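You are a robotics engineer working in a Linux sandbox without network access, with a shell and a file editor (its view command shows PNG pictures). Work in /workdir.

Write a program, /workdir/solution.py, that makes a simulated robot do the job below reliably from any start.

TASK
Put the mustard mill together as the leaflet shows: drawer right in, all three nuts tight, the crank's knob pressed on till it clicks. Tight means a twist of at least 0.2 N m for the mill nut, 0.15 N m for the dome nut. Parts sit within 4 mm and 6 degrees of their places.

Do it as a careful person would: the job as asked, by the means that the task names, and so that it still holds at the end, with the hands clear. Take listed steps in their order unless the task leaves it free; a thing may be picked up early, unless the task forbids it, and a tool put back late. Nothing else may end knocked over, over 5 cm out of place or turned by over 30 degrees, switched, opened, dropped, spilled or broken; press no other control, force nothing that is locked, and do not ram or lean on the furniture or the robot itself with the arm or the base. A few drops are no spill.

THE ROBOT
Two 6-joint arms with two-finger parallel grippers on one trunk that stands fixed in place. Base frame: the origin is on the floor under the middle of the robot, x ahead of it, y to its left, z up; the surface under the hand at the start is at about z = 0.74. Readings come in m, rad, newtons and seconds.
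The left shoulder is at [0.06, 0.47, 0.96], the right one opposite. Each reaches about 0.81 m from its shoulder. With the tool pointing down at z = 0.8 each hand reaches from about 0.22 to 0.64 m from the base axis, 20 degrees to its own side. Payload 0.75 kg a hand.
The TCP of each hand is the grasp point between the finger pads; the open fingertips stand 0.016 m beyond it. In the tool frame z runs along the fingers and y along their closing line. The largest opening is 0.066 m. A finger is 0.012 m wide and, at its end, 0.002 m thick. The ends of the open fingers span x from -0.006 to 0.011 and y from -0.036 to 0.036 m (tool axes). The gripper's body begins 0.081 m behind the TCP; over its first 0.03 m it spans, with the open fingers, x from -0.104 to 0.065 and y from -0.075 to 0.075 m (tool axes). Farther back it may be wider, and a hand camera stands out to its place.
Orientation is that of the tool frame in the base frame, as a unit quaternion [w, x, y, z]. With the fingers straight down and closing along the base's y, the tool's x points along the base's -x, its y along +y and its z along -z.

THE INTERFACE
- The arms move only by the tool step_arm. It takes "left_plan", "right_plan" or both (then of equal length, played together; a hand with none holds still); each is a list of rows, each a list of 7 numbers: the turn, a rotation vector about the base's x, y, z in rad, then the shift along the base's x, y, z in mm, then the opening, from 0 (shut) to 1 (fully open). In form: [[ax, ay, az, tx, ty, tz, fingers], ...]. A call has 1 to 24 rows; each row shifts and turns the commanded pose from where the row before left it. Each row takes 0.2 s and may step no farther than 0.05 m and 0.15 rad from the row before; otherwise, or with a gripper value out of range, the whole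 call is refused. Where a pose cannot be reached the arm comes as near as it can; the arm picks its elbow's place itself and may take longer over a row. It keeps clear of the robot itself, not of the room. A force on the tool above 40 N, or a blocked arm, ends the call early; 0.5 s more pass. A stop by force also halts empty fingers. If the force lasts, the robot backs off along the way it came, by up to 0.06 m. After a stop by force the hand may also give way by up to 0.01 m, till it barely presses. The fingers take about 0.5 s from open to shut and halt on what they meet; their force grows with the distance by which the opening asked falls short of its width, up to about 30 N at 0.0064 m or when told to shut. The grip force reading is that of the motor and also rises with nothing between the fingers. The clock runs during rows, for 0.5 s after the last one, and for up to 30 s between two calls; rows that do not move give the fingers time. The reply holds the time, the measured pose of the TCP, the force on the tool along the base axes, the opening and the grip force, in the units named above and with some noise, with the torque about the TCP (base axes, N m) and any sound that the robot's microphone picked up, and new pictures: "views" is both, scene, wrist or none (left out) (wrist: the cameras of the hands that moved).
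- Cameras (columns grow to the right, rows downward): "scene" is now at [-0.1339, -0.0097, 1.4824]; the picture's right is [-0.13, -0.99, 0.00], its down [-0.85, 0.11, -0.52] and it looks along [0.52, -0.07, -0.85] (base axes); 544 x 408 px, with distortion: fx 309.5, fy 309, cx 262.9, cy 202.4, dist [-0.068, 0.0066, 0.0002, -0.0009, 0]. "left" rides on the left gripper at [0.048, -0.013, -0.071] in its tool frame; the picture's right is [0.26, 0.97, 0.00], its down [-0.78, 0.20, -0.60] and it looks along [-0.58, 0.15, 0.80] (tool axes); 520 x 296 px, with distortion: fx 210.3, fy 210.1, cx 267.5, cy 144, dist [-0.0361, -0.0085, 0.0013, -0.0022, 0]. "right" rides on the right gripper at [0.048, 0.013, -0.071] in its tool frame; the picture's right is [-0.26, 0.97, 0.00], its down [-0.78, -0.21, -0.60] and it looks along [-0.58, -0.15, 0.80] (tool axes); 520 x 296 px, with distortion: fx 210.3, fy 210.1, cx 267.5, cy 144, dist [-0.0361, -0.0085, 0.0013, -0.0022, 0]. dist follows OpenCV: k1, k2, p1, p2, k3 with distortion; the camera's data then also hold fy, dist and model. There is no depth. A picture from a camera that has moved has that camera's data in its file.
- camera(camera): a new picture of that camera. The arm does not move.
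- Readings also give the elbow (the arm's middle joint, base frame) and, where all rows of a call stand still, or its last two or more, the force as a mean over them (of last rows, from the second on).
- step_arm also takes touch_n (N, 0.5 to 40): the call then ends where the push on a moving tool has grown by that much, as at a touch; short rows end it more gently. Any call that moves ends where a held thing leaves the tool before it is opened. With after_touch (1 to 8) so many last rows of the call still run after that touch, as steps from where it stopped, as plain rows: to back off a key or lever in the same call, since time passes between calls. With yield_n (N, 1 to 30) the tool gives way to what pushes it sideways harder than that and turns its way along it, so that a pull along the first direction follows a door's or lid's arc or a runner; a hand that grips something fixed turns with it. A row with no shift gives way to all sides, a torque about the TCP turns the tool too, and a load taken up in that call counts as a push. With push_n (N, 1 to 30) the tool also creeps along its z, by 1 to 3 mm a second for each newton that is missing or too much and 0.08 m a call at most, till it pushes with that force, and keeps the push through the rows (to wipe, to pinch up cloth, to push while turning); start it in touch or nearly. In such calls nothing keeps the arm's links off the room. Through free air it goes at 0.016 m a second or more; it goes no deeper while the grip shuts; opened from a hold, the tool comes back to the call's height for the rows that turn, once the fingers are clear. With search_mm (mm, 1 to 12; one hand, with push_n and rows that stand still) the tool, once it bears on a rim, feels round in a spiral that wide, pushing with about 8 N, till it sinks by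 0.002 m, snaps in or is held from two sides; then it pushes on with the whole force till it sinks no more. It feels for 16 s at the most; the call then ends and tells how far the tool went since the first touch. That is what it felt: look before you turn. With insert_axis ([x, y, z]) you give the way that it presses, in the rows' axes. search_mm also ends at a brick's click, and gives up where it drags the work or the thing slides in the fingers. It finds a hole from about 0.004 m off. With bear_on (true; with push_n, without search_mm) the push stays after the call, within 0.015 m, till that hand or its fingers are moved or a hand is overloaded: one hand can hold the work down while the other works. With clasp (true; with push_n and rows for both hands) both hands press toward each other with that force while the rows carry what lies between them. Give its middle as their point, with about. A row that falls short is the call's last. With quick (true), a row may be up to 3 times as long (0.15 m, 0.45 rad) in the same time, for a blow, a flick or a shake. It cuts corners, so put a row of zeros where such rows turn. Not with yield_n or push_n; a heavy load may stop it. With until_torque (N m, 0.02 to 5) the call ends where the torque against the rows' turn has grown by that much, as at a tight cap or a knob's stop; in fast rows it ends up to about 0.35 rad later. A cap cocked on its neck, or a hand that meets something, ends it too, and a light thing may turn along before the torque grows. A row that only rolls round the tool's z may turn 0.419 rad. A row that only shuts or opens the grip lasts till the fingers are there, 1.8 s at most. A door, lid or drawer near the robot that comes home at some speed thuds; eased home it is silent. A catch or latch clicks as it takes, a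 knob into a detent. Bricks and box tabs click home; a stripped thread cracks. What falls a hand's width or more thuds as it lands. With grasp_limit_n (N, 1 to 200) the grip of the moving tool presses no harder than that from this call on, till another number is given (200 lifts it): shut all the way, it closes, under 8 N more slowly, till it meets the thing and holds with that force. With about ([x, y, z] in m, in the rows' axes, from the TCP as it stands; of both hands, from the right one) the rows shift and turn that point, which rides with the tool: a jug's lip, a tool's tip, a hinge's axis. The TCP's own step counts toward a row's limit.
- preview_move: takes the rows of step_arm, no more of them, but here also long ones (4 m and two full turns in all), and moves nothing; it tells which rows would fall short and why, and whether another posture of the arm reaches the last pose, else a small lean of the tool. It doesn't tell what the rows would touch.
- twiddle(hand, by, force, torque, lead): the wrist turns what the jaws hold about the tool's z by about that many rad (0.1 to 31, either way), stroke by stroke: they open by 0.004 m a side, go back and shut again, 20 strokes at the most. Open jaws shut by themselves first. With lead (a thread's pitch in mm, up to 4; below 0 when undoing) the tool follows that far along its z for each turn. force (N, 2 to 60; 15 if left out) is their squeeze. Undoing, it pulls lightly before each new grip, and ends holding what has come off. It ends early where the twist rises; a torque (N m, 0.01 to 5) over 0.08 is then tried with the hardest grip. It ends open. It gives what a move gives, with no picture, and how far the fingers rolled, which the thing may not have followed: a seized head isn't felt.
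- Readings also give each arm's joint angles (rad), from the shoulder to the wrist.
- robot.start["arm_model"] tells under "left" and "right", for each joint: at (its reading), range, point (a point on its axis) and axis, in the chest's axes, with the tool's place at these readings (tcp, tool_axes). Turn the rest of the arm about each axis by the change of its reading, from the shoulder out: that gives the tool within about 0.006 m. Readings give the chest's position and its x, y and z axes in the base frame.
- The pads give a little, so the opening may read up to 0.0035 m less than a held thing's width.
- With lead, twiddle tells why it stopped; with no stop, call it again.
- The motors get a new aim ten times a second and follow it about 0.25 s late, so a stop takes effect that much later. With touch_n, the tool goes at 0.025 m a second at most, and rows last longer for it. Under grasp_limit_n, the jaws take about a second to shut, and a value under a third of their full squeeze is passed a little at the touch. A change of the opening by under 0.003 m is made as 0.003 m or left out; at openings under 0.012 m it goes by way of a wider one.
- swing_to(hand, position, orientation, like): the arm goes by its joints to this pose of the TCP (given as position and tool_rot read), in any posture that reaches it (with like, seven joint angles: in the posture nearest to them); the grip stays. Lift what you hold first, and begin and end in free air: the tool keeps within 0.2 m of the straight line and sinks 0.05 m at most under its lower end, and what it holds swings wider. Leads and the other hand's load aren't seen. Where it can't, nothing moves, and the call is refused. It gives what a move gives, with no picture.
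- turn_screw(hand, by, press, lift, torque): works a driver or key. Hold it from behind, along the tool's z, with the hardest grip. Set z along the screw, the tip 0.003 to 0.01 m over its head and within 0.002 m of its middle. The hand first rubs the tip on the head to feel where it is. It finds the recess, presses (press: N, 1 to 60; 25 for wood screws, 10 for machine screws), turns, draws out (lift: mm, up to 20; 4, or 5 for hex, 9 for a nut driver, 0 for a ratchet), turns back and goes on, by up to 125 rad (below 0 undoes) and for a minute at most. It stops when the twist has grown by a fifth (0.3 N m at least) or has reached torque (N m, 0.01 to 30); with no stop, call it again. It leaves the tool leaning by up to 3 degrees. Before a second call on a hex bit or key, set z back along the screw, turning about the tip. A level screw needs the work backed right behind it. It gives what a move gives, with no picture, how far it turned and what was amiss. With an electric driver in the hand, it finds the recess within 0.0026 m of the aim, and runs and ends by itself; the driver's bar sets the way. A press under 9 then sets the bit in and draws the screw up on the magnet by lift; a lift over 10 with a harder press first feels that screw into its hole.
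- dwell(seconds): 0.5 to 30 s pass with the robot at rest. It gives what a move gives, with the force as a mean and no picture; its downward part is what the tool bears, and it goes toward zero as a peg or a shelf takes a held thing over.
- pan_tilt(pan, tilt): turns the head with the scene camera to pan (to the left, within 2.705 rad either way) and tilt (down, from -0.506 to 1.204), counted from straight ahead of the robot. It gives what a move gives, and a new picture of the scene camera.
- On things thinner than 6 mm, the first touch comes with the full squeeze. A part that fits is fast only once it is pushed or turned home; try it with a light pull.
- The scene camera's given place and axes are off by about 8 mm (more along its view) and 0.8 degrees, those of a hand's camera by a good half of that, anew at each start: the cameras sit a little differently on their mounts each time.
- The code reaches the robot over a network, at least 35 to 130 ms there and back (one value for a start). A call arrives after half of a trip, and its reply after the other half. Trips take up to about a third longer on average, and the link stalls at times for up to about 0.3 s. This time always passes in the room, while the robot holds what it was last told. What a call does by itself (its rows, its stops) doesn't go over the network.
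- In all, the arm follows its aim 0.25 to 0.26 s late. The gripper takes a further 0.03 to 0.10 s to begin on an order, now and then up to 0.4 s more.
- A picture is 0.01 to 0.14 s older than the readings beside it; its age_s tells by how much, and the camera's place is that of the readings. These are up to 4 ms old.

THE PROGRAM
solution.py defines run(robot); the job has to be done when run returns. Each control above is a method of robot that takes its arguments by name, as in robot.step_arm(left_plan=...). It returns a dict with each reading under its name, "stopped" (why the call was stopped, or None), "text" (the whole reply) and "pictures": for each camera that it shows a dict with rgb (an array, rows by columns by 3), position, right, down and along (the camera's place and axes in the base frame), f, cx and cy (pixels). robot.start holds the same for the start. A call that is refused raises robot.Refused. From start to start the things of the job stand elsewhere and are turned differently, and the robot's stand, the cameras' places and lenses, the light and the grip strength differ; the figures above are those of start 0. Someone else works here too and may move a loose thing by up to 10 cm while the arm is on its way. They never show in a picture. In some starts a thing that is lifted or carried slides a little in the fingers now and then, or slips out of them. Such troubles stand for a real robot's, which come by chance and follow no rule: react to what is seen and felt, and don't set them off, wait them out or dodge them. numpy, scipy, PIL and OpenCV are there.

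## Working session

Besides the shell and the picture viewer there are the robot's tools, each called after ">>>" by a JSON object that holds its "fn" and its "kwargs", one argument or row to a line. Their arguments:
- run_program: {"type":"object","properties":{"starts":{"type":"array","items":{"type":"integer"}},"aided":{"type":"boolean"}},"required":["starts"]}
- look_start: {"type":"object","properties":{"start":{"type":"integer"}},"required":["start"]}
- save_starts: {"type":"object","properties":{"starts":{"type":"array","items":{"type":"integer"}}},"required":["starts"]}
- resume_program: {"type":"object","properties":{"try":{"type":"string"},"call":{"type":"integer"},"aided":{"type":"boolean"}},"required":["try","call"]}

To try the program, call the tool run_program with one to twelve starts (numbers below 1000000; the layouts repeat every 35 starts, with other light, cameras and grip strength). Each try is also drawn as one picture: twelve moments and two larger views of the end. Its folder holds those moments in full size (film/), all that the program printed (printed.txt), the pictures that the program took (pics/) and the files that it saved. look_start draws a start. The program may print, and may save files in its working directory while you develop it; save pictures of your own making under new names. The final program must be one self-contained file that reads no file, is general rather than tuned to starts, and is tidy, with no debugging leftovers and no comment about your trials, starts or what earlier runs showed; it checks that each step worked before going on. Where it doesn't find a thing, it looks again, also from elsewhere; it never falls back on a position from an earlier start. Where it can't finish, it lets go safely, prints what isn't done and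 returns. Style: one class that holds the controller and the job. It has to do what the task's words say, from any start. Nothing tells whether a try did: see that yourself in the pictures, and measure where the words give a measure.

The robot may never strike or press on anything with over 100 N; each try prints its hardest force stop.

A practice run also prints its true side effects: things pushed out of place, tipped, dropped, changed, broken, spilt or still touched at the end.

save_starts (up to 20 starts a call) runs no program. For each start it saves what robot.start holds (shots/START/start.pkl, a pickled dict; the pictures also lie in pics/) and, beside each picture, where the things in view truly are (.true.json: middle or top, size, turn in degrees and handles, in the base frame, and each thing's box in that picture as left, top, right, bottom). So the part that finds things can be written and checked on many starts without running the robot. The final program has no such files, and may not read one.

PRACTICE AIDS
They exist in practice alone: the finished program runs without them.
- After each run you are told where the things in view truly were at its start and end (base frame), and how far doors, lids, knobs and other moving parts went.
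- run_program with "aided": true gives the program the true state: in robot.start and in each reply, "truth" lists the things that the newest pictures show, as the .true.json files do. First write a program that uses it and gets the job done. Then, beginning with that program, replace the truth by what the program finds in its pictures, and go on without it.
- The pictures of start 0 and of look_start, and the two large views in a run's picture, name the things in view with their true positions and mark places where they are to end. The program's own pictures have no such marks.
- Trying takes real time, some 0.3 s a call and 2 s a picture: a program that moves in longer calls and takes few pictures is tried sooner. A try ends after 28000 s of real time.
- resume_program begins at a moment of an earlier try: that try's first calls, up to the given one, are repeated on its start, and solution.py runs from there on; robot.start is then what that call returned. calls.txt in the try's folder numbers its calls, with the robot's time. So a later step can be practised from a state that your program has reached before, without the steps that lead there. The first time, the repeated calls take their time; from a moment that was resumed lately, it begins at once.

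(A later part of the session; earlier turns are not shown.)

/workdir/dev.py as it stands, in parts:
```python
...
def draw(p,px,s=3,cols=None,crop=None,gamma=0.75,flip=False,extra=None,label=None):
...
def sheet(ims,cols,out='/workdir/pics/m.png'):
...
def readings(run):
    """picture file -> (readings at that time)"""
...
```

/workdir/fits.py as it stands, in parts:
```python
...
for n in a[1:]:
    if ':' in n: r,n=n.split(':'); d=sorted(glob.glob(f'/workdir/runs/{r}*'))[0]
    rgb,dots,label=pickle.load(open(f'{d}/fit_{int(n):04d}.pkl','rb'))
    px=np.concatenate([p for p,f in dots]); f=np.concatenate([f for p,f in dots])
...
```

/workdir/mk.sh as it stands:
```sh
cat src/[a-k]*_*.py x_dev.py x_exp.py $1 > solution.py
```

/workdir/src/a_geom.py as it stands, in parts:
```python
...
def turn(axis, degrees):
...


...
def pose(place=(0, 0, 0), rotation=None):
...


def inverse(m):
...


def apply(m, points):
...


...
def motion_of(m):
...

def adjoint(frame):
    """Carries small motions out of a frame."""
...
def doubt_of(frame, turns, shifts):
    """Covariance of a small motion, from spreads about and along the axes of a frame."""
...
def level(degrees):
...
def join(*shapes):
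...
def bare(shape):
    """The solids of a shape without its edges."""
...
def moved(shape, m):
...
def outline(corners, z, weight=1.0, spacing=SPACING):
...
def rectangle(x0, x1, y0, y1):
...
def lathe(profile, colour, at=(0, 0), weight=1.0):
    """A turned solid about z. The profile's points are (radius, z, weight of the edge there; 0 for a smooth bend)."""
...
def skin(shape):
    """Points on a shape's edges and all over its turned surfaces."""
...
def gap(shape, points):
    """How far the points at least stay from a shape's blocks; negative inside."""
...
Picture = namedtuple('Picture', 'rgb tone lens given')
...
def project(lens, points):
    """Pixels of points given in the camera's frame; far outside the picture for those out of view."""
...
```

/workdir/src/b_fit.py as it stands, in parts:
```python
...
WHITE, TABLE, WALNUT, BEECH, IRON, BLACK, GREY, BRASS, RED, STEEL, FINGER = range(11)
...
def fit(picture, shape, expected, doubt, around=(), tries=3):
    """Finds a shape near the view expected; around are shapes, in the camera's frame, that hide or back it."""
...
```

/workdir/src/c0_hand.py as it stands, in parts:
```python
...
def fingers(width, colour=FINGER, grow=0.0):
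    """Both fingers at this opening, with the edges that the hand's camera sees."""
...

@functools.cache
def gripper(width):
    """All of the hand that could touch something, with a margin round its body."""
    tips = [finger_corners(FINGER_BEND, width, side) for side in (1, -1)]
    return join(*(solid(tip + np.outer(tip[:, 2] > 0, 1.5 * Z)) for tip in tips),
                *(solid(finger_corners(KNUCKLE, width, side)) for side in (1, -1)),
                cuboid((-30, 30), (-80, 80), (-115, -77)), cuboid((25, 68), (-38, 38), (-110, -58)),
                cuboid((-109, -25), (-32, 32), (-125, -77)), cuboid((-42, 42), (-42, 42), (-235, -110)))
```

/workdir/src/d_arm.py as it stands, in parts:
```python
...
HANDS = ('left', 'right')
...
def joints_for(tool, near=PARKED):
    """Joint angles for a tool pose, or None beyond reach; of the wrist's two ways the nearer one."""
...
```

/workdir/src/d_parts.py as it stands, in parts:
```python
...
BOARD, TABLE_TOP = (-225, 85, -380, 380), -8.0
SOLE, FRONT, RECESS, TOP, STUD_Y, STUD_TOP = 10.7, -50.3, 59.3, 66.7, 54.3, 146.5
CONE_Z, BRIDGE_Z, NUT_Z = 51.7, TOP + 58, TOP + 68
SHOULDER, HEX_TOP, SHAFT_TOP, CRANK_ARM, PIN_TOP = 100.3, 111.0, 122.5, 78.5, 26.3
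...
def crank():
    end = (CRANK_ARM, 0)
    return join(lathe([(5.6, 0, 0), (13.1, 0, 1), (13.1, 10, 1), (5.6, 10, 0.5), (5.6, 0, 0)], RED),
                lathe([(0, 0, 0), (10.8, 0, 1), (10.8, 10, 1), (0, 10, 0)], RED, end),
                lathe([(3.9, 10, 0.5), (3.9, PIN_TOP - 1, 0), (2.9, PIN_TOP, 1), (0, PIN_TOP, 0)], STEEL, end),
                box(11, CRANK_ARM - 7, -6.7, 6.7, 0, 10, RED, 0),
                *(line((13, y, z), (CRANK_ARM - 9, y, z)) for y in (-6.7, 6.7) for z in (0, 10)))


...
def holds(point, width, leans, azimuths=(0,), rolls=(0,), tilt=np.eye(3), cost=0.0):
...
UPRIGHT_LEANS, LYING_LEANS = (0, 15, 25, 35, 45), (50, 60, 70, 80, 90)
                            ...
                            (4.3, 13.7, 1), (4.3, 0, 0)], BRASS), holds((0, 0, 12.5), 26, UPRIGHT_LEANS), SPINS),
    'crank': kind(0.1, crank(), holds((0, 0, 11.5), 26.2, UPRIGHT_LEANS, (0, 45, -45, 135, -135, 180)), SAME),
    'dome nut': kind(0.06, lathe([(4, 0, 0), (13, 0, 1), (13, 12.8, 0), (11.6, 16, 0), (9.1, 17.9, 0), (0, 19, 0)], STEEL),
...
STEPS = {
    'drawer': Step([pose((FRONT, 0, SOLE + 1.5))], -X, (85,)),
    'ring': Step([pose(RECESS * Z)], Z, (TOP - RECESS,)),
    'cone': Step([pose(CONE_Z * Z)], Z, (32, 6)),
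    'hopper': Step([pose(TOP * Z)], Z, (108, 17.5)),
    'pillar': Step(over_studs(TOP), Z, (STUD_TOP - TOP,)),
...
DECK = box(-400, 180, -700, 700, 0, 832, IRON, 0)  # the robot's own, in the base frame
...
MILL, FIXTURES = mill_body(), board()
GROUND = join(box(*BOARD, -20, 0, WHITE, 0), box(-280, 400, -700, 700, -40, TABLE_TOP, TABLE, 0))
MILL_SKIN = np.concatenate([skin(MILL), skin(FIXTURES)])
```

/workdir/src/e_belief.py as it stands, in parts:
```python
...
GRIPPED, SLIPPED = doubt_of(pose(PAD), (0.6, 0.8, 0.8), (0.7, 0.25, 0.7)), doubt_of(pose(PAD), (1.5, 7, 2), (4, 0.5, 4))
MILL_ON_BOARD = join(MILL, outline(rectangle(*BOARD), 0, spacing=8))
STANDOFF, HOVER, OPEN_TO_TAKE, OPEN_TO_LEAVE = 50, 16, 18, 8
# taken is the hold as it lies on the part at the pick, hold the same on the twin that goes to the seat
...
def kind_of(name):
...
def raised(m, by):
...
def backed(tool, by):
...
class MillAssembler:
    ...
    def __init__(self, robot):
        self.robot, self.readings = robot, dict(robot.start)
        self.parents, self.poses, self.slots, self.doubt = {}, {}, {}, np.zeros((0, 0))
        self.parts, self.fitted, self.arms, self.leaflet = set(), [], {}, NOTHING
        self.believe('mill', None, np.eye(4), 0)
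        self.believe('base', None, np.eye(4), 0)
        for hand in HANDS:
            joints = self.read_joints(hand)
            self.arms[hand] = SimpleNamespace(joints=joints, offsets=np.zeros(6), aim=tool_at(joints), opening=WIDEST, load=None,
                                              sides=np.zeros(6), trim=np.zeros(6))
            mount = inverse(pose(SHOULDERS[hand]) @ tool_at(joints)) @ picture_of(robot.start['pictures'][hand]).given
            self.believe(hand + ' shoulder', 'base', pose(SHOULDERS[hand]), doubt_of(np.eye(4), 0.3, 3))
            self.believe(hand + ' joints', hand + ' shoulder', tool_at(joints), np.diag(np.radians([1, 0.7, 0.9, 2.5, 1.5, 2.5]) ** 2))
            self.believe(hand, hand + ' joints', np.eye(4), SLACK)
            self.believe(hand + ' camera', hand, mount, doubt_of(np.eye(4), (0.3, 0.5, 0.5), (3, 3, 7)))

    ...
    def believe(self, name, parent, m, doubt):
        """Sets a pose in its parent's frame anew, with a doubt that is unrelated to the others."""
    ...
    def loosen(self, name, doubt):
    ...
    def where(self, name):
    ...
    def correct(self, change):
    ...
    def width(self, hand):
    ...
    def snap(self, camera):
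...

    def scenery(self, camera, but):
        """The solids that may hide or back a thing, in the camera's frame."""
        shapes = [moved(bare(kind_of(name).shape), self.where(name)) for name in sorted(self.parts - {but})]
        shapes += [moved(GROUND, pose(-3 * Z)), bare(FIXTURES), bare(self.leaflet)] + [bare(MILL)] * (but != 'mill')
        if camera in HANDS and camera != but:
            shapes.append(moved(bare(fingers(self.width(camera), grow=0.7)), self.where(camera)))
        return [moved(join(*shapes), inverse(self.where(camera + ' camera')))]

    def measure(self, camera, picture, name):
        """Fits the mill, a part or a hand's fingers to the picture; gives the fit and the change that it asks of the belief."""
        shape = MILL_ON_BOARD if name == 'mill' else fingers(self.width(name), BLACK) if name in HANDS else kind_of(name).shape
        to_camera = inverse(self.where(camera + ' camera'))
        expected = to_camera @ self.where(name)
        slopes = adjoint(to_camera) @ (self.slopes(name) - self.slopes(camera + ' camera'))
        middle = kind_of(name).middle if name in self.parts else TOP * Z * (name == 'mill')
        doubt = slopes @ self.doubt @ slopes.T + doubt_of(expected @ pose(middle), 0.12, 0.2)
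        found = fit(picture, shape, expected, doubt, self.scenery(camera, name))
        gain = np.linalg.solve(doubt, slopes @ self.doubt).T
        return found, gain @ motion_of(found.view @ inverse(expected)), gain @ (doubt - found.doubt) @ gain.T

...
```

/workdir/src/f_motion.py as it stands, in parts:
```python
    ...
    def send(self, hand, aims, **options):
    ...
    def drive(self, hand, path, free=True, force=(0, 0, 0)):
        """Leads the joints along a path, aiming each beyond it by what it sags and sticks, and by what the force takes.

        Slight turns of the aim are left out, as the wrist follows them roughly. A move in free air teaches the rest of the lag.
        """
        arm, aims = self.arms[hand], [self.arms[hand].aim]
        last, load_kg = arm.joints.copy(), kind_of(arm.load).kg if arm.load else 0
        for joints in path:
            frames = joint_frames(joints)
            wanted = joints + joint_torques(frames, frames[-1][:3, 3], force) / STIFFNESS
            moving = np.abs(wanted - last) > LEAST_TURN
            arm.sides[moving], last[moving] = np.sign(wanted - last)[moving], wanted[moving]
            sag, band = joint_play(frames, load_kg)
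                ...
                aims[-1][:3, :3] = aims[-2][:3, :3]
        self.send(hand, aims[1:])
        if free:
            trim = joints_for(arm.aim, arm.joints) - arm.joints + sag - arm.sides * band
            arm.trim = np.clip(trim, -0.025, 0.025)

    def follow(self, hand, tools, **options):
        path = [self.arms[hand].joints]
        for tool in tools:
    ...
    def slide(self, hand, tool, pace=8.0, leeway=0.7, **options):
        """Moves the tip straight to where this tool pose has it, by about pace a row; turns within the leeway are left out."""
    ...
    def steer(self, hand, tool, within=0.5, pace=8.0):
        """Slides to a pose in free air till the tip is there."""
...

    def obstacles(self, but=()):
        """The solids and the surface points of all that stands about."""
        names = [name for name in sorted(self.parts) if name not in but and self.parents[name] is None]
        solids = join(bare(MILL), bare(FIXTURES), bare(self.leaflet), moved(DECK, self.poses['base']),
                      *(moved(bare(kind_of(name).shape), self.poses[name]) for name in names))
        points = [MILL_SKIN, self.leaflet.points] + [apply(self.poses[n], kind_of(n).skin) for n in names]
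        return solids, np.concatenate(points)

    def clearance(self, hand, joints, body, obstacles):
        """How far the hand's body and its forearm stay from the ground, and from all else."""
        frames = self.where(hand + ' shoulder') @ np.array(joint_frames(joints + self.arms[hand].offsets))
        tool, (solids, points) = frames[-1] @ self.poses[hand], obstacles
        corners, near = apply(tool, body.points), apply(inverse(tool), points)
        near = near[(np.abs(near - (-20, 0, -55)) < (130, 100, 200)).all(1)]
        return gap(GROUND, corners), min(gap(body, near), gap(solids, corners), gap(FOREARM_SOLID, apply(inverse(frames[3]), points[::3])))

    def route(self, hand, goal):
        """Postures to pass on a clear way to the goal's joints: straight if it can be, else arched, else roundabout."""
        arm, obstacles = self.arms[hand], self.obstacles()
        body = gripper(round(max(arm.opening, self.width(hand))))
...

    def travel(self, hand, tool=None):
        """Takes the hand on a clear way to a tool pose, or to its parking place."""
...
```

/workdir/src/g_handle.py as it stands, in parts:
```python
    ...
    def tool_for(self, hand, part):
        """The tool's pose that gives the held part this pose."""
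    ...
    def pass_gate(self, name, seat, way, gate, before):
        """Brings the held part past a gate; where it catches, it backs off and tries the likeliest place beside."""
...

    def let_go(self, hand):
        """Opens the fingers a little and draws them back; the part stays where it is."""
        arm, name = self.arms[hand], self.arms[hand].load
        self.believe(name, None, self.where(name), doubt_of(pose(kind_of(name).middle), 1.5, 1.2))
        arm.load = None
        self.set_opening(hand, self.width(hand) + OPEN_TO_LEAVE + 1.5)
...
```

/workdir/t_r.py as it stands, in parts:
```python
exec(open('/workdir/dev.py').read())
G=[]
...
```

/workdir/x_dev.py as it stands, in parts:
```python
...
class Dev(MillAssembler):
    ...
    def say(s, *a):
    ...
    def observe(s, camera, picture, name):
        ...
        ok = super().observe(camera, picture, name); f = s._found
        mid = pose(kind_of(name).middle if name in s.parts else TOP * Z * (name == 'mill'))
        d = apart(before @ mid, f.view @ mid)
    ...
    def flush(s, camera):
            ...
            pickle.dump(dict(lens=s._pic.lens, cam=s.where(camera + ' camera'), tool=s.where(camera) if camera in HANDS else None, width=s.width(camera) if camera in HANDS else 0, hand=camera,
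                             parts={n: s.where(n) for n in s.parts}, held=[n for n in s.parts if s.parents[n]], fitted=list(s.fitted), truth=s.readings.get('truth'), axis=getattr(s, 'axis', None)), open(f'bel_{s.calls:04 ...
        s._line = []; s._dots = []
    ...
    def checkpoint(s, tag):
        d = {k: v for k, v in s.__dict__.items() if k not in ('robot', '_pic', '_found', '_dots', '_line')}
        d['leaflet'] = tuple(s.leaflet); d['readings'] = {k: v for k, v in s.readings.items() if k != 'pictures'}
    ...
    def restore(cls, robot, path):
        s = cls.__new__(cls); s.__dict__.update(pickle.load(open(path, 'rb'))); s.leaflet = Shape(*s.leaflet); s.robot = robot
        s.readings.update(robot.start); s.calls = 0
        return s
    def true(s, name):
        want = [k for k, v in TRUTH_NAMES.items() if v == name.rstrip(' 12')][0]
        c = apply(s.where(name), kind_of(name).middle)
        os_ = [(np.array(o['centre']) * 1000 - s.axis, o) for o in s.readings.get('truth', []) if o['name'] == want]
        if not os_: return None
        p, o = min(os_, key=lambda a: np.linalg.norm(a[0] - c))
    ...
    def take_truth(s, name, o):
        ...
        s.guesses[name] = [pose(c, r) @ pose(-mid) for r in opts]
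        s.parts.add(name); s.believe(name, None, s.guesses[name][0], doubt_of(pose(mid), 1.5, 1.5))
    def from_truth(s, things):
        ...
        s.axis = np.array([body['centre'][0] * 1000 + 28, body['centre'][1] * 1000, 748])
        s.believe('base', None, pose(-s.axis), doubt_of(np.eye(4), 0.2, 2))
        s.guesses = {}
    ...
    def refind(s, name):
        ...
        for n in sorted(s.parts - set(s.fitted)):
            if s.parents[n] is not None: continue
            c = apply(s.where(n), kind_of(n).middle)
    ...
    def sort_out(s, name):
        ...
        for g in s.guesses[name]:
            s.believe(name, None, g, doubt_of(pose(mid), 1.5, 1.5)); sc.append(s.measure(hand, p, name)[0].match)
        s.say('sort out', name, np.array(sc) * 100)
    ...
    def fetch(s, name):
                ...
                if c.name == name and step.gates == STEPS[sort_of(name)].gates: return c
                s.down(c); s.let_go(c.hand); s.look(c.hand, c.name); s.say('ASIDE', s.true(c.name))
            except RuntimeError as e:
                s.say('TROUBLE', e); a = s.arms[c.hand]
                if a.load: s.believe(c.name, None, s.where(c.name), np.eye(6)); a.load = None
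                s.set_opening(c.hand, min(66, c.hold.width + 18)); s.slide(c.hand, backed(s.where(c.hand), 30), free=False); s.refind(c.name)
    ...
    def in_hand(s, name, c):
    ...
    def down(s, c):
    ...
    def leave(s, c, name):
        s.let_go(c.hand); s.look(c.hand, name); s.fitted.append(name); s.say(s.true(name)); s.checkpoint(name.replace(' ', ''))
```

```bash
cd /workdir && python - <<'E'
p='src/e_belief.py'; s=open(p).read()
s=s.replace("MILL_ON_BOARD = join(MILL, outline(rectangle(*BOARD), 0, spacing=8))\n","SHOVED, BOARD_RIM = doubt_of(np.eye(4), (0.01, 0.01, 3), (7, 7, 0.01)), outline(rectangle(*BOARD), 0, spacing=8)\n")
s=s.replace("""        self.believe('base', None, np.eye(4), 0)
""","""        self.believe('board', None, np.eye(4), 0.02 * SHOVED)
        self.believe('base', 'board', np.eye(4), 0)
""")
a=s.index("    def scenery(self"); 
s=s[:a]+'''    def shape_of(self, name, but=()):
        """The shape to look for. The mill's includes what is fitted to it."""
        if name == 'mill':
            return join(MILL, *(moved(kind_of(n).shape, self.where(n)) for n in self.fitted if n not in but))
        return BOARD_RIM if name == 'board' else fingers(self.width(name), BLACK) if name in HANDS else kind_of(name).shape

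    def scenery(self, camera, but):
        """The solids that may hide or back a thing, in the camera's frame."""
        shapes = [moved(bare(kind_of(name).shape), self.where(name)) for name in sorted(self.parts - set(but))]
        shapes += [moved(bare(join(moved(GROUND, pose(-3 * Z)), FIXTURES, self.leaflet)), self.where('board'))]
        shapes += [bare(MILL)] * ('mill' not in but)
        shapes += [moved(bare(fingers(self.width(hand), grow=0.7)), self.where(hand)) for hand in HANDS if hand not in but]
        return [moved(join(*shapes), inverse(self.where(camera + ' camera')))]

    def measure(self, camera, picture, name, but=()):
        """Fits a thing's shape to the picture; gives the fit and the change that it asks of the belief."""
        to_camera = inverse(self.where(camera + ' camera'))
        expected = to_camera @ self.where(name)
        slopes = adjoint(to_camera) @ (self.slopes(name) - self.slopes(camera + ' camera'))
        middle = kind_of(name).middle if name in self.parts else TOP * Z * (name == 'mill')
        doubt = slopes @ self.doubt @ slopes.T + doubt_of(expected @ pose(middle), 0.12, 0.2)
        members = [name] + [n for n in self.fitted if name == 'mill' and n not in but]
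        found = fit(picture, self.shape_of(name, but), expected, doubt, self.scenery(camera, members))
        gain = np.linalg.solve(doubt, slopes @ self.doubt).T
        return found, gain @ motion_of(found.view @ inverse(expected)), gain @ (doubt - found.doubt) @ gain.T

    def observe(self, camera, picture, name, but=()):
        """Corrects the belief by where the picture shows the thing; tells whether it does show it.

        Where a held part or the mill is found better by taking it to have slipped, it has.
        """
        best = self.measure(camera, picture, name, but)
        held = self.parents[name] in HANDS
        if held or name == 'mill' and best[0].match < 0.65 and best[0].count >= 40:
            carry, kept = adjoint(inverse(self.poses[name])), self.doubt.copy()
            self.loosen(*((name, carry @ SLIPPED @ carry.T) if held else ('board', SHOVED)))
            slipped = self.measure(camera, picture, name, but)
            if slipped[0].match > max(best[0].match + 0.1, 0.45 if held else 0.6):
                best = slipped
            else:
                self.doubt = kept
        found, change, learned = best
        if found.match < 0.45 or found.count < 12:
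            return False
        self.correct(change)
        self.doubt -= (learned + learned.T) / 2
        return True

    def look(self, hand, *names):
        """Takes a picture and measures what the hand holds, the mill and the things named; gives those that were seen."""
        picture, load = self.snap(hand), self.arms[hand].load
        if load:
            carry = adjoint(inverse(self.poses[load]))
            self.loosen(load, 0.1 * carry @ GRIPPED @ carry.T)
        return {name for name in (load or hand, 'mill', 'board', *names) if self.observe(hand, picture, name, names)}
'''
open(p,'w').write(s)

p='src/f_motion.py'; s=open(p).read()
a=s.index("    def obstacles(self"); b=s.index("    def clearance(self")
s=s[:a]+'''    def obstacles(self, but=()):
        """The solids and the surface points of all that stands about, and of the hands that are away from their parking places."""
        names = [name for name in sorted(self.parts) if name not in but and self.parents[name] not in HANDS]
        board = self.where('board')
        solids = [bare(MILL), moved(bare(join(FIXTURES, self.leaflet)), board), moved(DECK, self.where('base'))]
        solids += [moved(bare(kind_of(name).shape), self.where(name)) for name in names]
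        points = [MILL_SKIN, apply(board, FIXTURES_SKIN), apply(board, self.leaflet.points)]
        points += [apply(self.where(name), kind_of(name).skin) for name in names]
        for hand, arm in self.arms.items():
            if hand not in but and arm.posted:
                solids.append(moved(bare(gripper(round(self.width(hand)))), self.where(hand)))
                points.append(apply(self.where(hand), hand_skin(round(self.width(hand)))))
        return join(*solids), np.concatenate(points)

'''+s[b:]
s=s.replace("arm, obstacles = self.arms[hand], self.obstacles()","arm, obstacles = self.arms[hand], self.obstacles(but=[hand])")
s=s.replace("return gap(GROUND, corners),","return gap(GROUND, apply(inverse(self.where('board')), corners)),")
s=s.replace("""        self.send(hand, aims[1:])
        if free:
            trim = joints_for(arm.aim, arm.joints) - arm.joints + sag - arm.sides * band
            arm.trim = np.clip(trim, -0.025, 0.025)
""","""        self.send(hand, aims[1:])
        if free:
            trim = joints_for(arm.aim, arm.joints) - arm.joints + sag - arm.sides * band
            arm.trim = np.clip(trim, -0.025, 0.025)
        elif np.linalg.norm(self.where(hand)[:2, 3]) < 120:
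            self.loosen('board', 0.002 * SHOVED)
""")
open(p,'w').write(s)
s=open('src/e_belief.py').read().replace("sides=np.zeros(6), trim=np.zeros(6))","sides=np.zeros(6), trim=np.zeros(6), posted=False)"); open('src/e_belief.py','w').write(s)

p='src/d_parts.py'; s=open(p).read()
s=s.replace("MILL_SKIN = np.concatenate([skin(MILL), skin(FIXTURES)])","MILL_SKIN, FIXTURES_SKIN = skin(MILL), skin(FIXTURES)")
s=s.replace("(0, 45, -45, 135, -135, 180)","(0, 25, -25, 155, -155, 180)")
open(p,'w').write(s)

p='src/c0_hand.py'; s=open(p).read()
s+='''

@functools.cache
def hand_skin(width):
    """Points all over the hand."""
    body = gripper(width)
    grid = np.stack(np.meshgrid(*(np.arange(a, b, 7.0) for a, b in zip(body.points.min(0), body.points.max(0)))), -1).reshape(-1, 3)
    depth = np.min([(planes[:, :3] @ grid.T + planes[:, 3:]).max(0) for planes, _, _ in body.blocks], 0)
    return np.concatenate([body.points, grid[np.abs(depth) < 3.5]])
'''
open(p,'w').write(s)

p='src/g_handle.py'; s=open(p).read()
s=s.replace("""    def let_go(self, hand):
        \"\"\"Opens the fingers a little and draws them back; the part stays where it is.\"\"\"
        arm, name = self.arms[hand], self.arms[hand].load
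        self.believe(name, None, self.where(name), doubt_of(pose(kind_of(name).middle), 1.5, 1.2))
""","""    def let_go(self, hand, on):
        \"\"\"Opens the fingers a little and draws them back; the part stays on the mill or the board.\"\"\"
        arm, name = self.arms[hand], self.arms[hand].load
        self.believe(name, on, inverse(self.where(on)) @ self.where(name), doubt_of(pose(kind_of(name).middle), 1.5, 1.2))
""")
open(p,'w').write(s)

p='x_dev.py'; s=open(p).read()
a=s.index("    def measure(s"); b=s.index("        mid = pose(kind_of(name).middle if")
s=s[:a]+'''    def measure(s, camera, picture, name, but=()):
        out = super().measure(camera, picture, name, but); s._all.append(out[0])
        return out
    _all = []
    def observe(s, camera, picture, name, but=()):
        before = inverse(s.where(camera + ' camera')) @ s.where(name)
        around = s.scenery(camera, [name] + [n for n in s.fitted if name == 'mill' and n not in but])
        shape = s.shape_of(name, but); s._all = []
        ok = super().observe(camera, picture, name, but); f = s._all[0]
        if len(s._all) > 1 and s._all[1].match > max(f.match + 0.1, 0.45 if name != 'mill' else 0.6): f = s._all[1]; s.say('JUMP', name, round(s._all[0].match, 2))
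'''+s[b:]
s=s.replace("'_pic', '_found',","'_pic', '_all', '_found',")
s=s.replace("s.readings.update(robot.start); s.calls = 0\n","""s.readings.update(robot.start); s.calls = 0
        if 'board' not in s.parents:
            s.believe('board', None, np.eye(4), 0.02 * SHOVED); s.parents['base'] = 'board'
            for n in s.parts:
                if s.parents[n] is None: s.parents[n] = 'mill' if n in s.fitted else 'board'
            for a in s.arms.values(): a.posted = False
""")
s=s.replace("c = apply(s.where(name), kind_of(name).middle)\n        os_","c = apply(inverse(s.where('board')) @ s.where(name), kind_of(name).middle)\n        os_")
s=s.replace("s.believe(name, None, s.guesses[name][0]","s.believe(name, 'board', s.guesses[name][0]").replace("s.believe(name, None, g,","s.believe(name, 'board', g,")
s=s.replace("s.believe('base', None, pose(-s.axis)","s.believe('base', 'board', pose(-s.axis)").replace("if s.parents[n] is not None: continue","if s.parents[n] != 'board': continue")
s=s.replace("s.down(c); s.let_go(c.hand);","s.down(c); s.let_go(c.hand, 'board');").replace("s.believe(c.name, None, s.where(c.name), np.eye(6))","s.believe(c.name, 'board', s.where(c.name), np.eye(6))").replace("s.let_go(c.hand); s.look(c.hand, name); s.fitted","s.let_go(c.hand, 'mill'); s.look(c.hand, name); s.fitted")
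s=s.replace("if s.parents[n]], fitted","if s.parents[n] in HANDS], fitted")
open(p,'w').write(s)
E
cat > e11.py <<'E'
def run(robot):
    s = Dev.restore(robot, '/workdir/runs/026_start8/ck_x.pkl'); s.loud = 1
    try:
        s.parents['mill nut 1'] = 'mill'; s.fitted.append('mill nut 1')
        s.slide('right', backed(s.where('right'), 40)); s.travel('right')
        STEPS['crank'] = STEPS['crank']._replace(seats=[pose((0, 0, CONE_Z + SHOULDER), turn(Z, a)) for a in range(90, 150, 15)])
        c = s.fetch('crank'); h = c.hand
        s.say(s.true('cone'))
        s.look(h, 'cone')
        s.steer(h, s.tool_for(h, raised(c.seat, 30))); s.look(h, 'cone')
        s.checkpoint('hover')
    except Exception: traceback.print_exc(file=__import__('sys').stdout, limit=-2)
E
sh mk.sh e11.py
```

```text
(no output)
```

>>> {"fn": "resume_program", "kwargs": {
  "try": "026_start8",
  "call": 460,
  "aided": true
}}

```text
start 8: the program ran to its end; ended at 864 s after 129 calls; force stops 0; side effects: mill crank is still touched; picture: runs/028_start8/film.png
truly, at the start (base frame, m): mill drawer middle [0.414, 0.133, 0.766], turned -90.0 degrees; grinding ring middle [0.374, -0.082, 0.761], turned 99.0 degrees; grinding cone middle [0.441, -0.307, 0.809], turned -81.0 degrees; brass hopper middle [0.594, 0.197, 0.773], turned 169.0 degrees; black pillar middle [0.597, -0.29, 0.777], turned -102.0 degrees; black pillar middle [0.617, -0.135, 0.777], turned -1.0 degrees; mill bridge middle [0.51, 0.273, 0.76], turned -90.0 degrees; red crank middle [0.411, 0.315, 0.766], turned -33.0 degrees; mill nut middle [0.486, -0.137, 0.755], turned -36.0 degrees; mill nut middle [0.498, -0.297, 0.755], turned 147.0 degrees; dome nut middle [0.378, -0.266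, 0.757], turned 154.0 degrees; crank knob middle [0.47, -0.364, 0.761], turned 60.0 degrees; mill work board middle [0.49, -0.017, 0.752], turned -90.0 degrees; mill body middle [0.532, -0.017, 0.821], turned -90.0 degrees
truly, at the end (base frame, m): mill drawer middle [0.536, -0.017, 0.778], turned -90.0 degrees; grinding ring middle [0.561, -0.017, 0.82], turned 45.0 degrees; grinding cone middle [0.561, -0.017, 0.86], turned 2.0 degrees; brass hopper middle [0.562, -0.017, 0.84], turned 106.0 degrees; black pillar middle [0.56, -0.071, 0.844], turned -90.0 degrees; black pillar middle [0.561, 0.036, 0.844], turned 72.0 degrees; mill bridge middle [0.561, -0.017, 0.878], turned -90.0 degrees; red crank middle [0.558, 0.021, 0.94], turned 90.0 degrees; mill nut middle [0.56, -0.071, 0.89], turned -34.0 degrees; mill nut middle [0.498, -0.297, 0.755], turned 147.0 degrees; dome nut middle [0.378, -0.266, 0.757], turned 154.0 degrees; crank knob middle [0.471, -0.363, 0.761], turned 60.0 degrees; mill body middle [0.532, -0.017, 0.821], turned -90.0 degrees; mill work board middle [0.49, -0.017, 0.752], turned -90.0 degrees; mustard mill leaflet middle [0.773, 0.056, 0.873], turned -86.0 degrees
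hover 129;
```

```bash
cd /workdir && sed 's/  */ /g; s/\[ /[/g' runs/028_start8/log.txt | cut -c1-200 | tail -40
```

```text
[62 772s] PLAN crank left [0. 0. 152.] cost 5.0 pick az -160 lean 45 place az -65 lean 45 0.1s
[65 780s] look l left 0.86/149 0.3mm 0.1d; crank 0.72/179 2.2mm 1.0d
[70 784s] look l left 0.84/149 0.2mm 0.1d; crank 0.69/216 1.1mm 0.2d
[77 792s] at [-192.4 333.1 29.6] miss [-1.4 0.4 -0.6] tilt 1.3 yaw -5.8 F [8.9 -1.2 -7.9]
[78 792s] JUMP crank 0.27
[78 792s] look l crank 0.68/154 12.7mm 17.4d
[78 792s] width 23.599999999999998 in hand [2.8 -16.4 1.7 4.5 0.2 -0. ]
[78 792s] TROUBLE the left arm is out of reach
[84 804s] refind crank moved 13 -4.0 7
[86 810s] look l left 0.93/148 0.2mm 0.0d; mill 0.67/172 1.6mm 0.4d; board! 0.68/2 0.2mm 0.1d
[86 810s] sort out crank [81.8 78.3 81.4 78.7]
[87 810s] look l left 0.93/148 0.2mm 0.0d; mill 0.67/171 0.9mm 0.2d; board! 0.75/3 0.3mm 0.1d; crank 0.81/222 2.1mm 6.6d
[87 810s] PLAN crank left [-195. 81.9 0. ] cost 5.7 pick az -55 lean 8 place az 0 lean 0 0.3s
[89 815s] look l left 0.96/149 0.2mm 0.1d; board 0.94/26 2.0mm 0.2d; crank 0.79/200 0.4mm 0.4d
[91 817s] look l left 0.96/149 0.2mm 0.1d; board 0.98/29 1.0mm 0.0d; crank 0.73/224 0.4mm 0.2d
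[98 824s] at [-197.8 329.3 29.6] miss [-0.6 0.3 -1.3] tilt 7.3 yaw -3.3 F [-1.7 -0.2 -8. ]
[99 824s] look l crank 0.81/133 1.8mm 2.7d; board 0.99/26 0.2mm 0.0d
[99 824s] width 23.900000000000002 in hand [0.6 1.2 -2.2 1.6 0.2 -0.5]
[101 829s] look l crank 0.81/132 0.4mm 0.2d; mill 0.92/47 0.7mm 0.0d
[101 829s] in hand [0.7 1.4 -2.2 1.6 0.2 -0.9]
[102 831s] at [-194.1 81. 6.9] miss [0.9 -0.9 3.9] tilt 0.6 yaw 89.9 F [2.9 -1.9 3.4]
[103 832s] at [-194.5 81.5 1.4] miss [0.5 -0.5 3.4] tilt 0.6 yaw 89.8 F [1.1 -1.3 2.6]
[106 835s] look l left 0.97/146 0.1mm 0.0d; mill 0.84/100 1.7mm 0.2d; crank 0.78/193 1.8mm 0.5d
[106 835s] ASIDE crank: true [-193. 120. 13.] yaw 90.0 tilt 0 | believed [-193.1 120.2 13.6] tilt 0.5 yaw 90
[106 835s] PLAN crank left [0. 0. 152.] cost 4.5 pick az -65 lean 45 place az -65 lean 45 0.2s
[109 842s] look l left 0.84/149 0.2mm 0.1d; mill 0.75/309 3.4mm 0.5d; board! 0.43/10 1.4mm 0.1d; crank 0.79/167 1.6mm 0.8d
[112 845s] look l left 0.91/149 0.2mm 0.1d; mill 0.78/230 2.9mm 0.4d; board! 0.96/10 0.8mm 0.1d; crank 0.68/221 0.6mm 0.4d
[119 853s] at [-192.4 83.4 28.8] miss [0.6 0.2 -1.3] tilt 0.6 yaw 89.5 F [4.3 -7. -10.6]
[120 853s] look l crank 0.72/172 3.3mm 4.2d; mill 0.75/80 1.0mm 0.2d
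[120 853s] width 23.599999999999998 in hand [1.6 -1.2 4.2 -1.6 0.2 1.1]
[123 860s] look l crank 0.73/172 0.3mm 1.5d; mill 0.68/144 2.6mm 0.3d; board! 0.97/9 0.2mm 0.1d
[123 860s] in hand [2.4 -0.6 3.3 -1.4 0.2 0.9]
[123 860s] cone: true [1. 0. 112.] yaw 2.0 tilt 0 | believed [0.9 0.3 114.4] tilt 0.3 yaw 16
[124 860s] look l crank 0.73/172 0.2mm 0.7d; mill 0.70/100 0.2mm 0.1d; board! 0.97/9 0.1mm 0.1d; cone 0.68/46 0.3mm 0.2d
[125 862s] at [-0.9 2.2 179.1] miss [-0.9 2.2 -2.9] tilt 0.2 yaw 90.1 F [18.3 -17.4 -2.2]
[126 862s] at [0.6 -0.1 183.8] miss [0.6 -0.1 1.8] tilt 0.2 yaw 90.2 F [-15.2 15.2 -4. ]
[127 863s] at [0.3 -0.8 183.2] miss [0.3 -0.8 1.2] tilt 0.5 yaw 90.3 F [16.5 -16. -2.5]
[128 864s] at [-1.2 -0.9 181.1] miss [-1.2 -0.9 -0.9] tilt 0.6 yaw 90.0 F [15.7 -15.3 -3. ]
[129 864s] look l crank 0.75/172 0.1mm 0.4d; mill 0.67/206 2.0mm 0.9d; board! 0.96/9 0.2mm 0.1d; cone 0.72/80 1.0mm 0.4d
[129 864s] CHECKPOINT hover call 129 shots 144 cpu 9
```

```bash
cd /workdir && sed 's/  */ /g; s/\[ /[/g' runs/028_start8/log.txt | cut -c1-170 | head -36 | grep -v "look l left"; python fits.py 028 78 99 120 129 -s 1.15 -c 2
```

```text
[4 685s] sort out crank [67.5 64.5 67.2 63.9]
[5 685s] PLAN crank left [-195. 81.9 0. ] cost 6.1 pick az -69 lean 8 place az 0 lean 0 0.3s
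[13 696s] at [-184.6 349.1 30.1] miss [-1.4 -1.4 -1. ] tilt 7.2 yaw -32.5 F [0.5 0.9 -9.3]
[14 696s] look l crank 0.83/128 2.3mm 3.3d; mill 0.67/30 0.4mm 0.1d; board! 0.39/31 0.1mm 0.0d
[14 696s] width 23.8 in hand [0.7 0.4 -3.5 0.9 0.2 -1.4]
[15 699s] REPLY {'stopped': 'stopped in row 5 (left hand): the held thing left the tool; the commanded pose is now the measured one', 'stopped in row 5 (left hand)': 'the
[15 699s] TROUBLE the left arm stopped in row 5 (left hand): the held thing left the tool; the commanded pose is now the measured one
[20 706s] refind crank moved 60 -7.0 0
[20 706s] PLAN crank left [0. 0. 152.] cost 5.3 pick az 173 lean 45 place az -45 lean 45 0.2s
[34 725s] TROUBLE the grip missed the crank
[40 738s] refind crank moved 7 -4.0 0
[40 738s] PLAN crank left [0. 0. 152.] cost 5.4 pick az 176 lean 45 place az -45 lean 45 0.1s
[55 759s] at [-182.4 329.7 31.3] miss [-0.1 0.5 2. ] tilt 1.7 yaw -4.6 F [10.3 -5.7 -7.6]
[56 759s] JUMP crank 0.51
[56 759s] look l crank 0.79/127 14.2mm 22.3d
[56 759s] width 26.8 in hand [-0.4 -21.1 0.6 3.1 0.3 0.3]
[56 759s] TROUBLE the left arm is out of reach
[62 772s] refind crank moved 17 -5.0 0
[62 772s] PLAN crank left [0. 0. 152.] cost 5.0 pick az -160 lean 45 place az -65 lean 45 0.1s
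[77 792s] at [-192.4 333.1 29.6] miss [-1.4 0.4 -0.6] tilt 1.3 yaw -5.8 F [8.9 -1.2 -7.9]
[78 792s] JUMP crank 0.27
[78 792s] look l crank 0.68/154 12.7mm 17.4d
[78 792s] width 23.599999999999998 in hand [2.8 -16.4 1.7 4.5 0.2 -0. ]
[78 792s] TROUBLE the left arm is out of reach
[84 804s] refind crank moved 13 -4.0 7
```

View /workdir/pics/m.png

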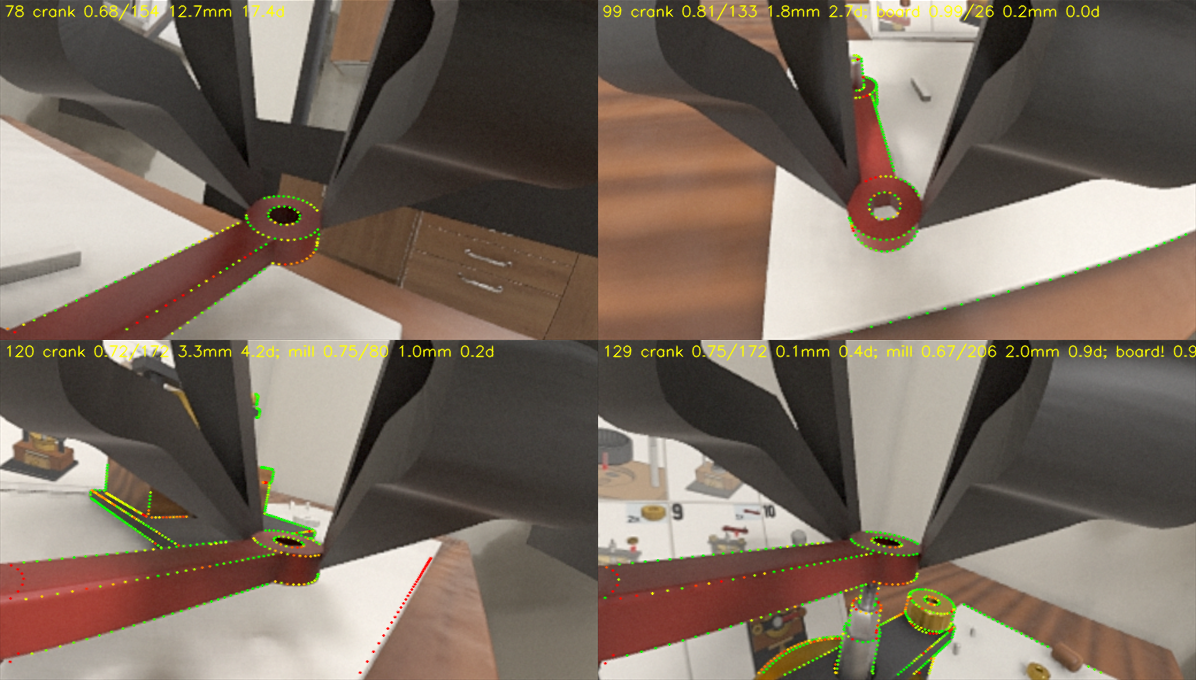

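```bash
cd /workdir && cat > crop.py <<'E'
# usage: crop.py size scale run:n:x:y ...  (x,y in raw picture pixels)
exec(open('/workdir/dev.py').read())
half=int(sys.argv[1]); sc=float(sys.argv[2]); ims=[]
for a in sys.argv[3:]:
    r,n,*rest=a.split(':'); d=sorted(glob.glob(f'/workdir/runs/{r}*'))[0]
    rgb,dots,label=pickle.load(open(f'{d}/fit_{int(n):04d}.pkl','rb')); b=pickle.load(open(f'{d}/bel_{int(n):04d}.pkl','rb'))
    name,z=rest[0].replace('_',' '),float(rest[1])
    x,y=project(b['lens'],apply(inverse(b['cam'])@b['parts'][name],(float(rest[2]) if len(rest)>2 else 0,0,z)))
    ims.append(draw(Picture(rgb.astype(np.float32),None,None,None),[],s=sc,crop=(x-half,y-half,x+half,y+half),flip=True,label=a))
sheet(ims,4)
E
python crop.py 30 5 028:99:crank:8 028:91:crank:8 028:129:cone:108 028:124:cone:108
```

```text
(no output)
```

View /workdir/pics/m.png

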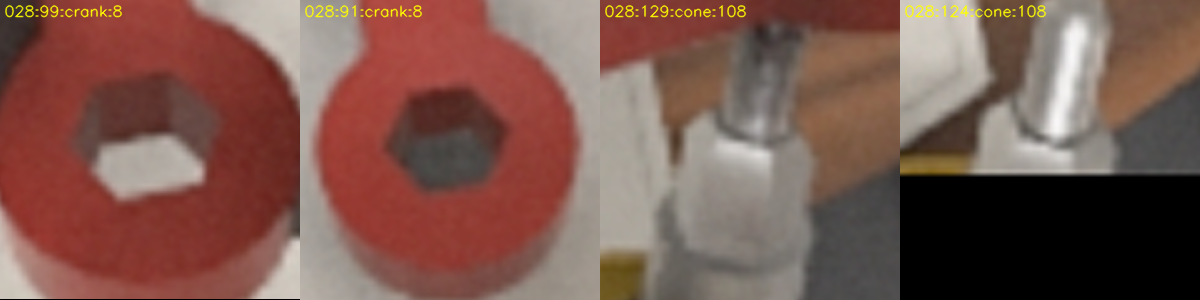

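```bash
cd /workdir && python - <<'E'
p='src/d_parts.py'; s=open(p).read()
s=s.replace("holds((0, 0, 11.5), 26.2, UPRIGHT_LEANS, (0, 25, -25, 155, -155, 180))","holds((26, 0, 11.3), 13.4, UPRIGHT_LEANS, (0, 180))")
s=s.replace("""    return join(lathe([(5.6, 0, 0), (13.1, 0, 1), (13.1, 10, 1), (5.6, 10, 0.5), (5.6, 0, 0)], RED),
""","""    hole = outline([6.1 * level(a)[:2] for a in range(30, 360, 60)], 10, spacing=1.5)
    return join(lathe([(5.3, 0, 0), (13.1, 0, 1), (13.1, 10, 1), (5.3, 10, 0), (5.3, 0, 0)], RED, weight=1.0), hole,
""").replace("RED, weight=1.0), hole","RED), hole")
open(p,'w').write(s)
E
cat > e11.py <<'E'
def run(robot):
    s = Dev.restore(robot, '/workdir/runs/026_start8/ck_x.pkl'); s.loud = 1
    try:
        s.parents['mill nut 1'] = 'mill'; s.fitted.append('mill nut 1')
        s.slide('right', backed(s.where('right'), 40)); s.travel('right')
        STEPS['crank'] = STEPS['crank']._replace(seats=[pose((0, 0, CONE_Z + SHOULDER), turn(Z, a)) for a in (135,)])
        c = s.fetch('crank'); h = c.hand
        s.say(s.true('cone'))
        s.look(h, 'cone')
        s.steer(h, s.tool_for(h, raised(c.seat, 30))); s.look(h, 'cone')
        s.pass_gate('crank', c.seat, Z, 22, 999)
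        s.look(h, 'cone'); s.steer(h, s.tool_for(h, raised(c.seat, 13.5))); s.look(h, 'cone')
        s.checkpoint('hover')
        s.slide(h, s.tool_for(h, raised(c.seat, 8)), 3, free=False); s.look(h); s.say(s.true('cone'), s.in_hand('crank', c))
        for a in (-8, -16, -24, -32, -16, 0, 8, 16, 24, 32):
            s.slide(h, s.tool_for(h, raised(c.seat, 7) @ pose(rotation=turn(Z, a))), 3, free=False); s.look(h); s.say(a, s.true('cone').split('|')[0], s.true('crank').split('|')[0], s.in_hand('crank', c))
    except Exception: traceback.print_exc(file=__import__('sys').stdout, limit=-2)
E
sh mk.sh e11.py
```

```text
(no output)
```

>>> {"fn": "resume_program", "kwargs": {
  "try": "026_start8",
  "call": 460,
  "aided": true
}}

```text
start 8: the program ran to its end; ended at 765 s after 75 calls; force stops 0; side effects: mill crank is still touched; picture: runs/029_start8/film.png
truly, at the start (base frame, m): mill drawer middle [0.414, 0.133, 0.766], turned -90.0 degrees; grinding ring middle [0.374, -0.082, 0.761], turned 99.0 degrees; grinding cone middle [0.441, -0.307, 0.809], turned -81.0 degrees; brass hopper middle [0.594, 0.197, 0.773], turned 169.0 degrees; black pillar middle [0.597, -0.29, 0.777], turned -102.0 degrees; black pillar middle [0.617, -0.135, 0.777], turned -1.0 degrees; mill bridge middle [0.51, 0.273, 0.76], turned -90.0 degrees; red crank middle [0.411, 0.315, 0.766], turned -33.0 degrees; mill nut middle [0.486, -0.137, 0.755], turned -36.0 degrees; mill nut middle [0.498, -0.297, 0.755], turned 147.0 degrees; dome nut middle [0.378, -0.266, 0.757], turned 154.0 degrees; crank knob middle [0.47, -0.364, 0.761], turned 60.0 degrees; mill work board middle [0.49, -0.017, 0.752], turned -90.0 degrees; mill body middle [0.532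, -0.017, 0.821], turned -90.0 degrees
truly, at the end (base frame, m): mill drawer middle [0.536, -0.018, 0.778], turned -90.0 degrees; grinding ring middle [0.561, -0.017, 0.82], turned 45.0 degrees; grinding cone middle [0.561, -0.018, 0.861], turned 4.0 degrees; brass hopper middle [0.562, -0.017, 0.84], turned 106.0 degrees; black pillar middle [0.56, -0.071, 0.844], turned -90.0 degrees; black pillar middle [0.561, 0.036, 0.844], turned 72.0 degrees; mill bridge middle [0.561, -0.018, 0.878], turned -90.0 degrees; red crank middle [0.524, -0.009, 0.921], turned 166.0 degrees; mill nut middle [0.56, -0.071, 0.89], turned -34.0 degrees; mill nut middle [0.498, -0.297, 0.755], turned 147.0 degrees; dome nut middle [0.378, -0.266, 0.757], turned 154.0 degrees; crank knob middle [0.471, -0.363, 0.761], turned 60.0 degrees; mill body middle [0.532, -0.017, 0.821], turned -90.0 degrees; mill work board middle [0.49, -0.017, 0.752], turned -90.0 degrees; mustard mill leaflet middle [0.773, 0.056, 0.873], turned -86.0 degrees
hover 53;
```

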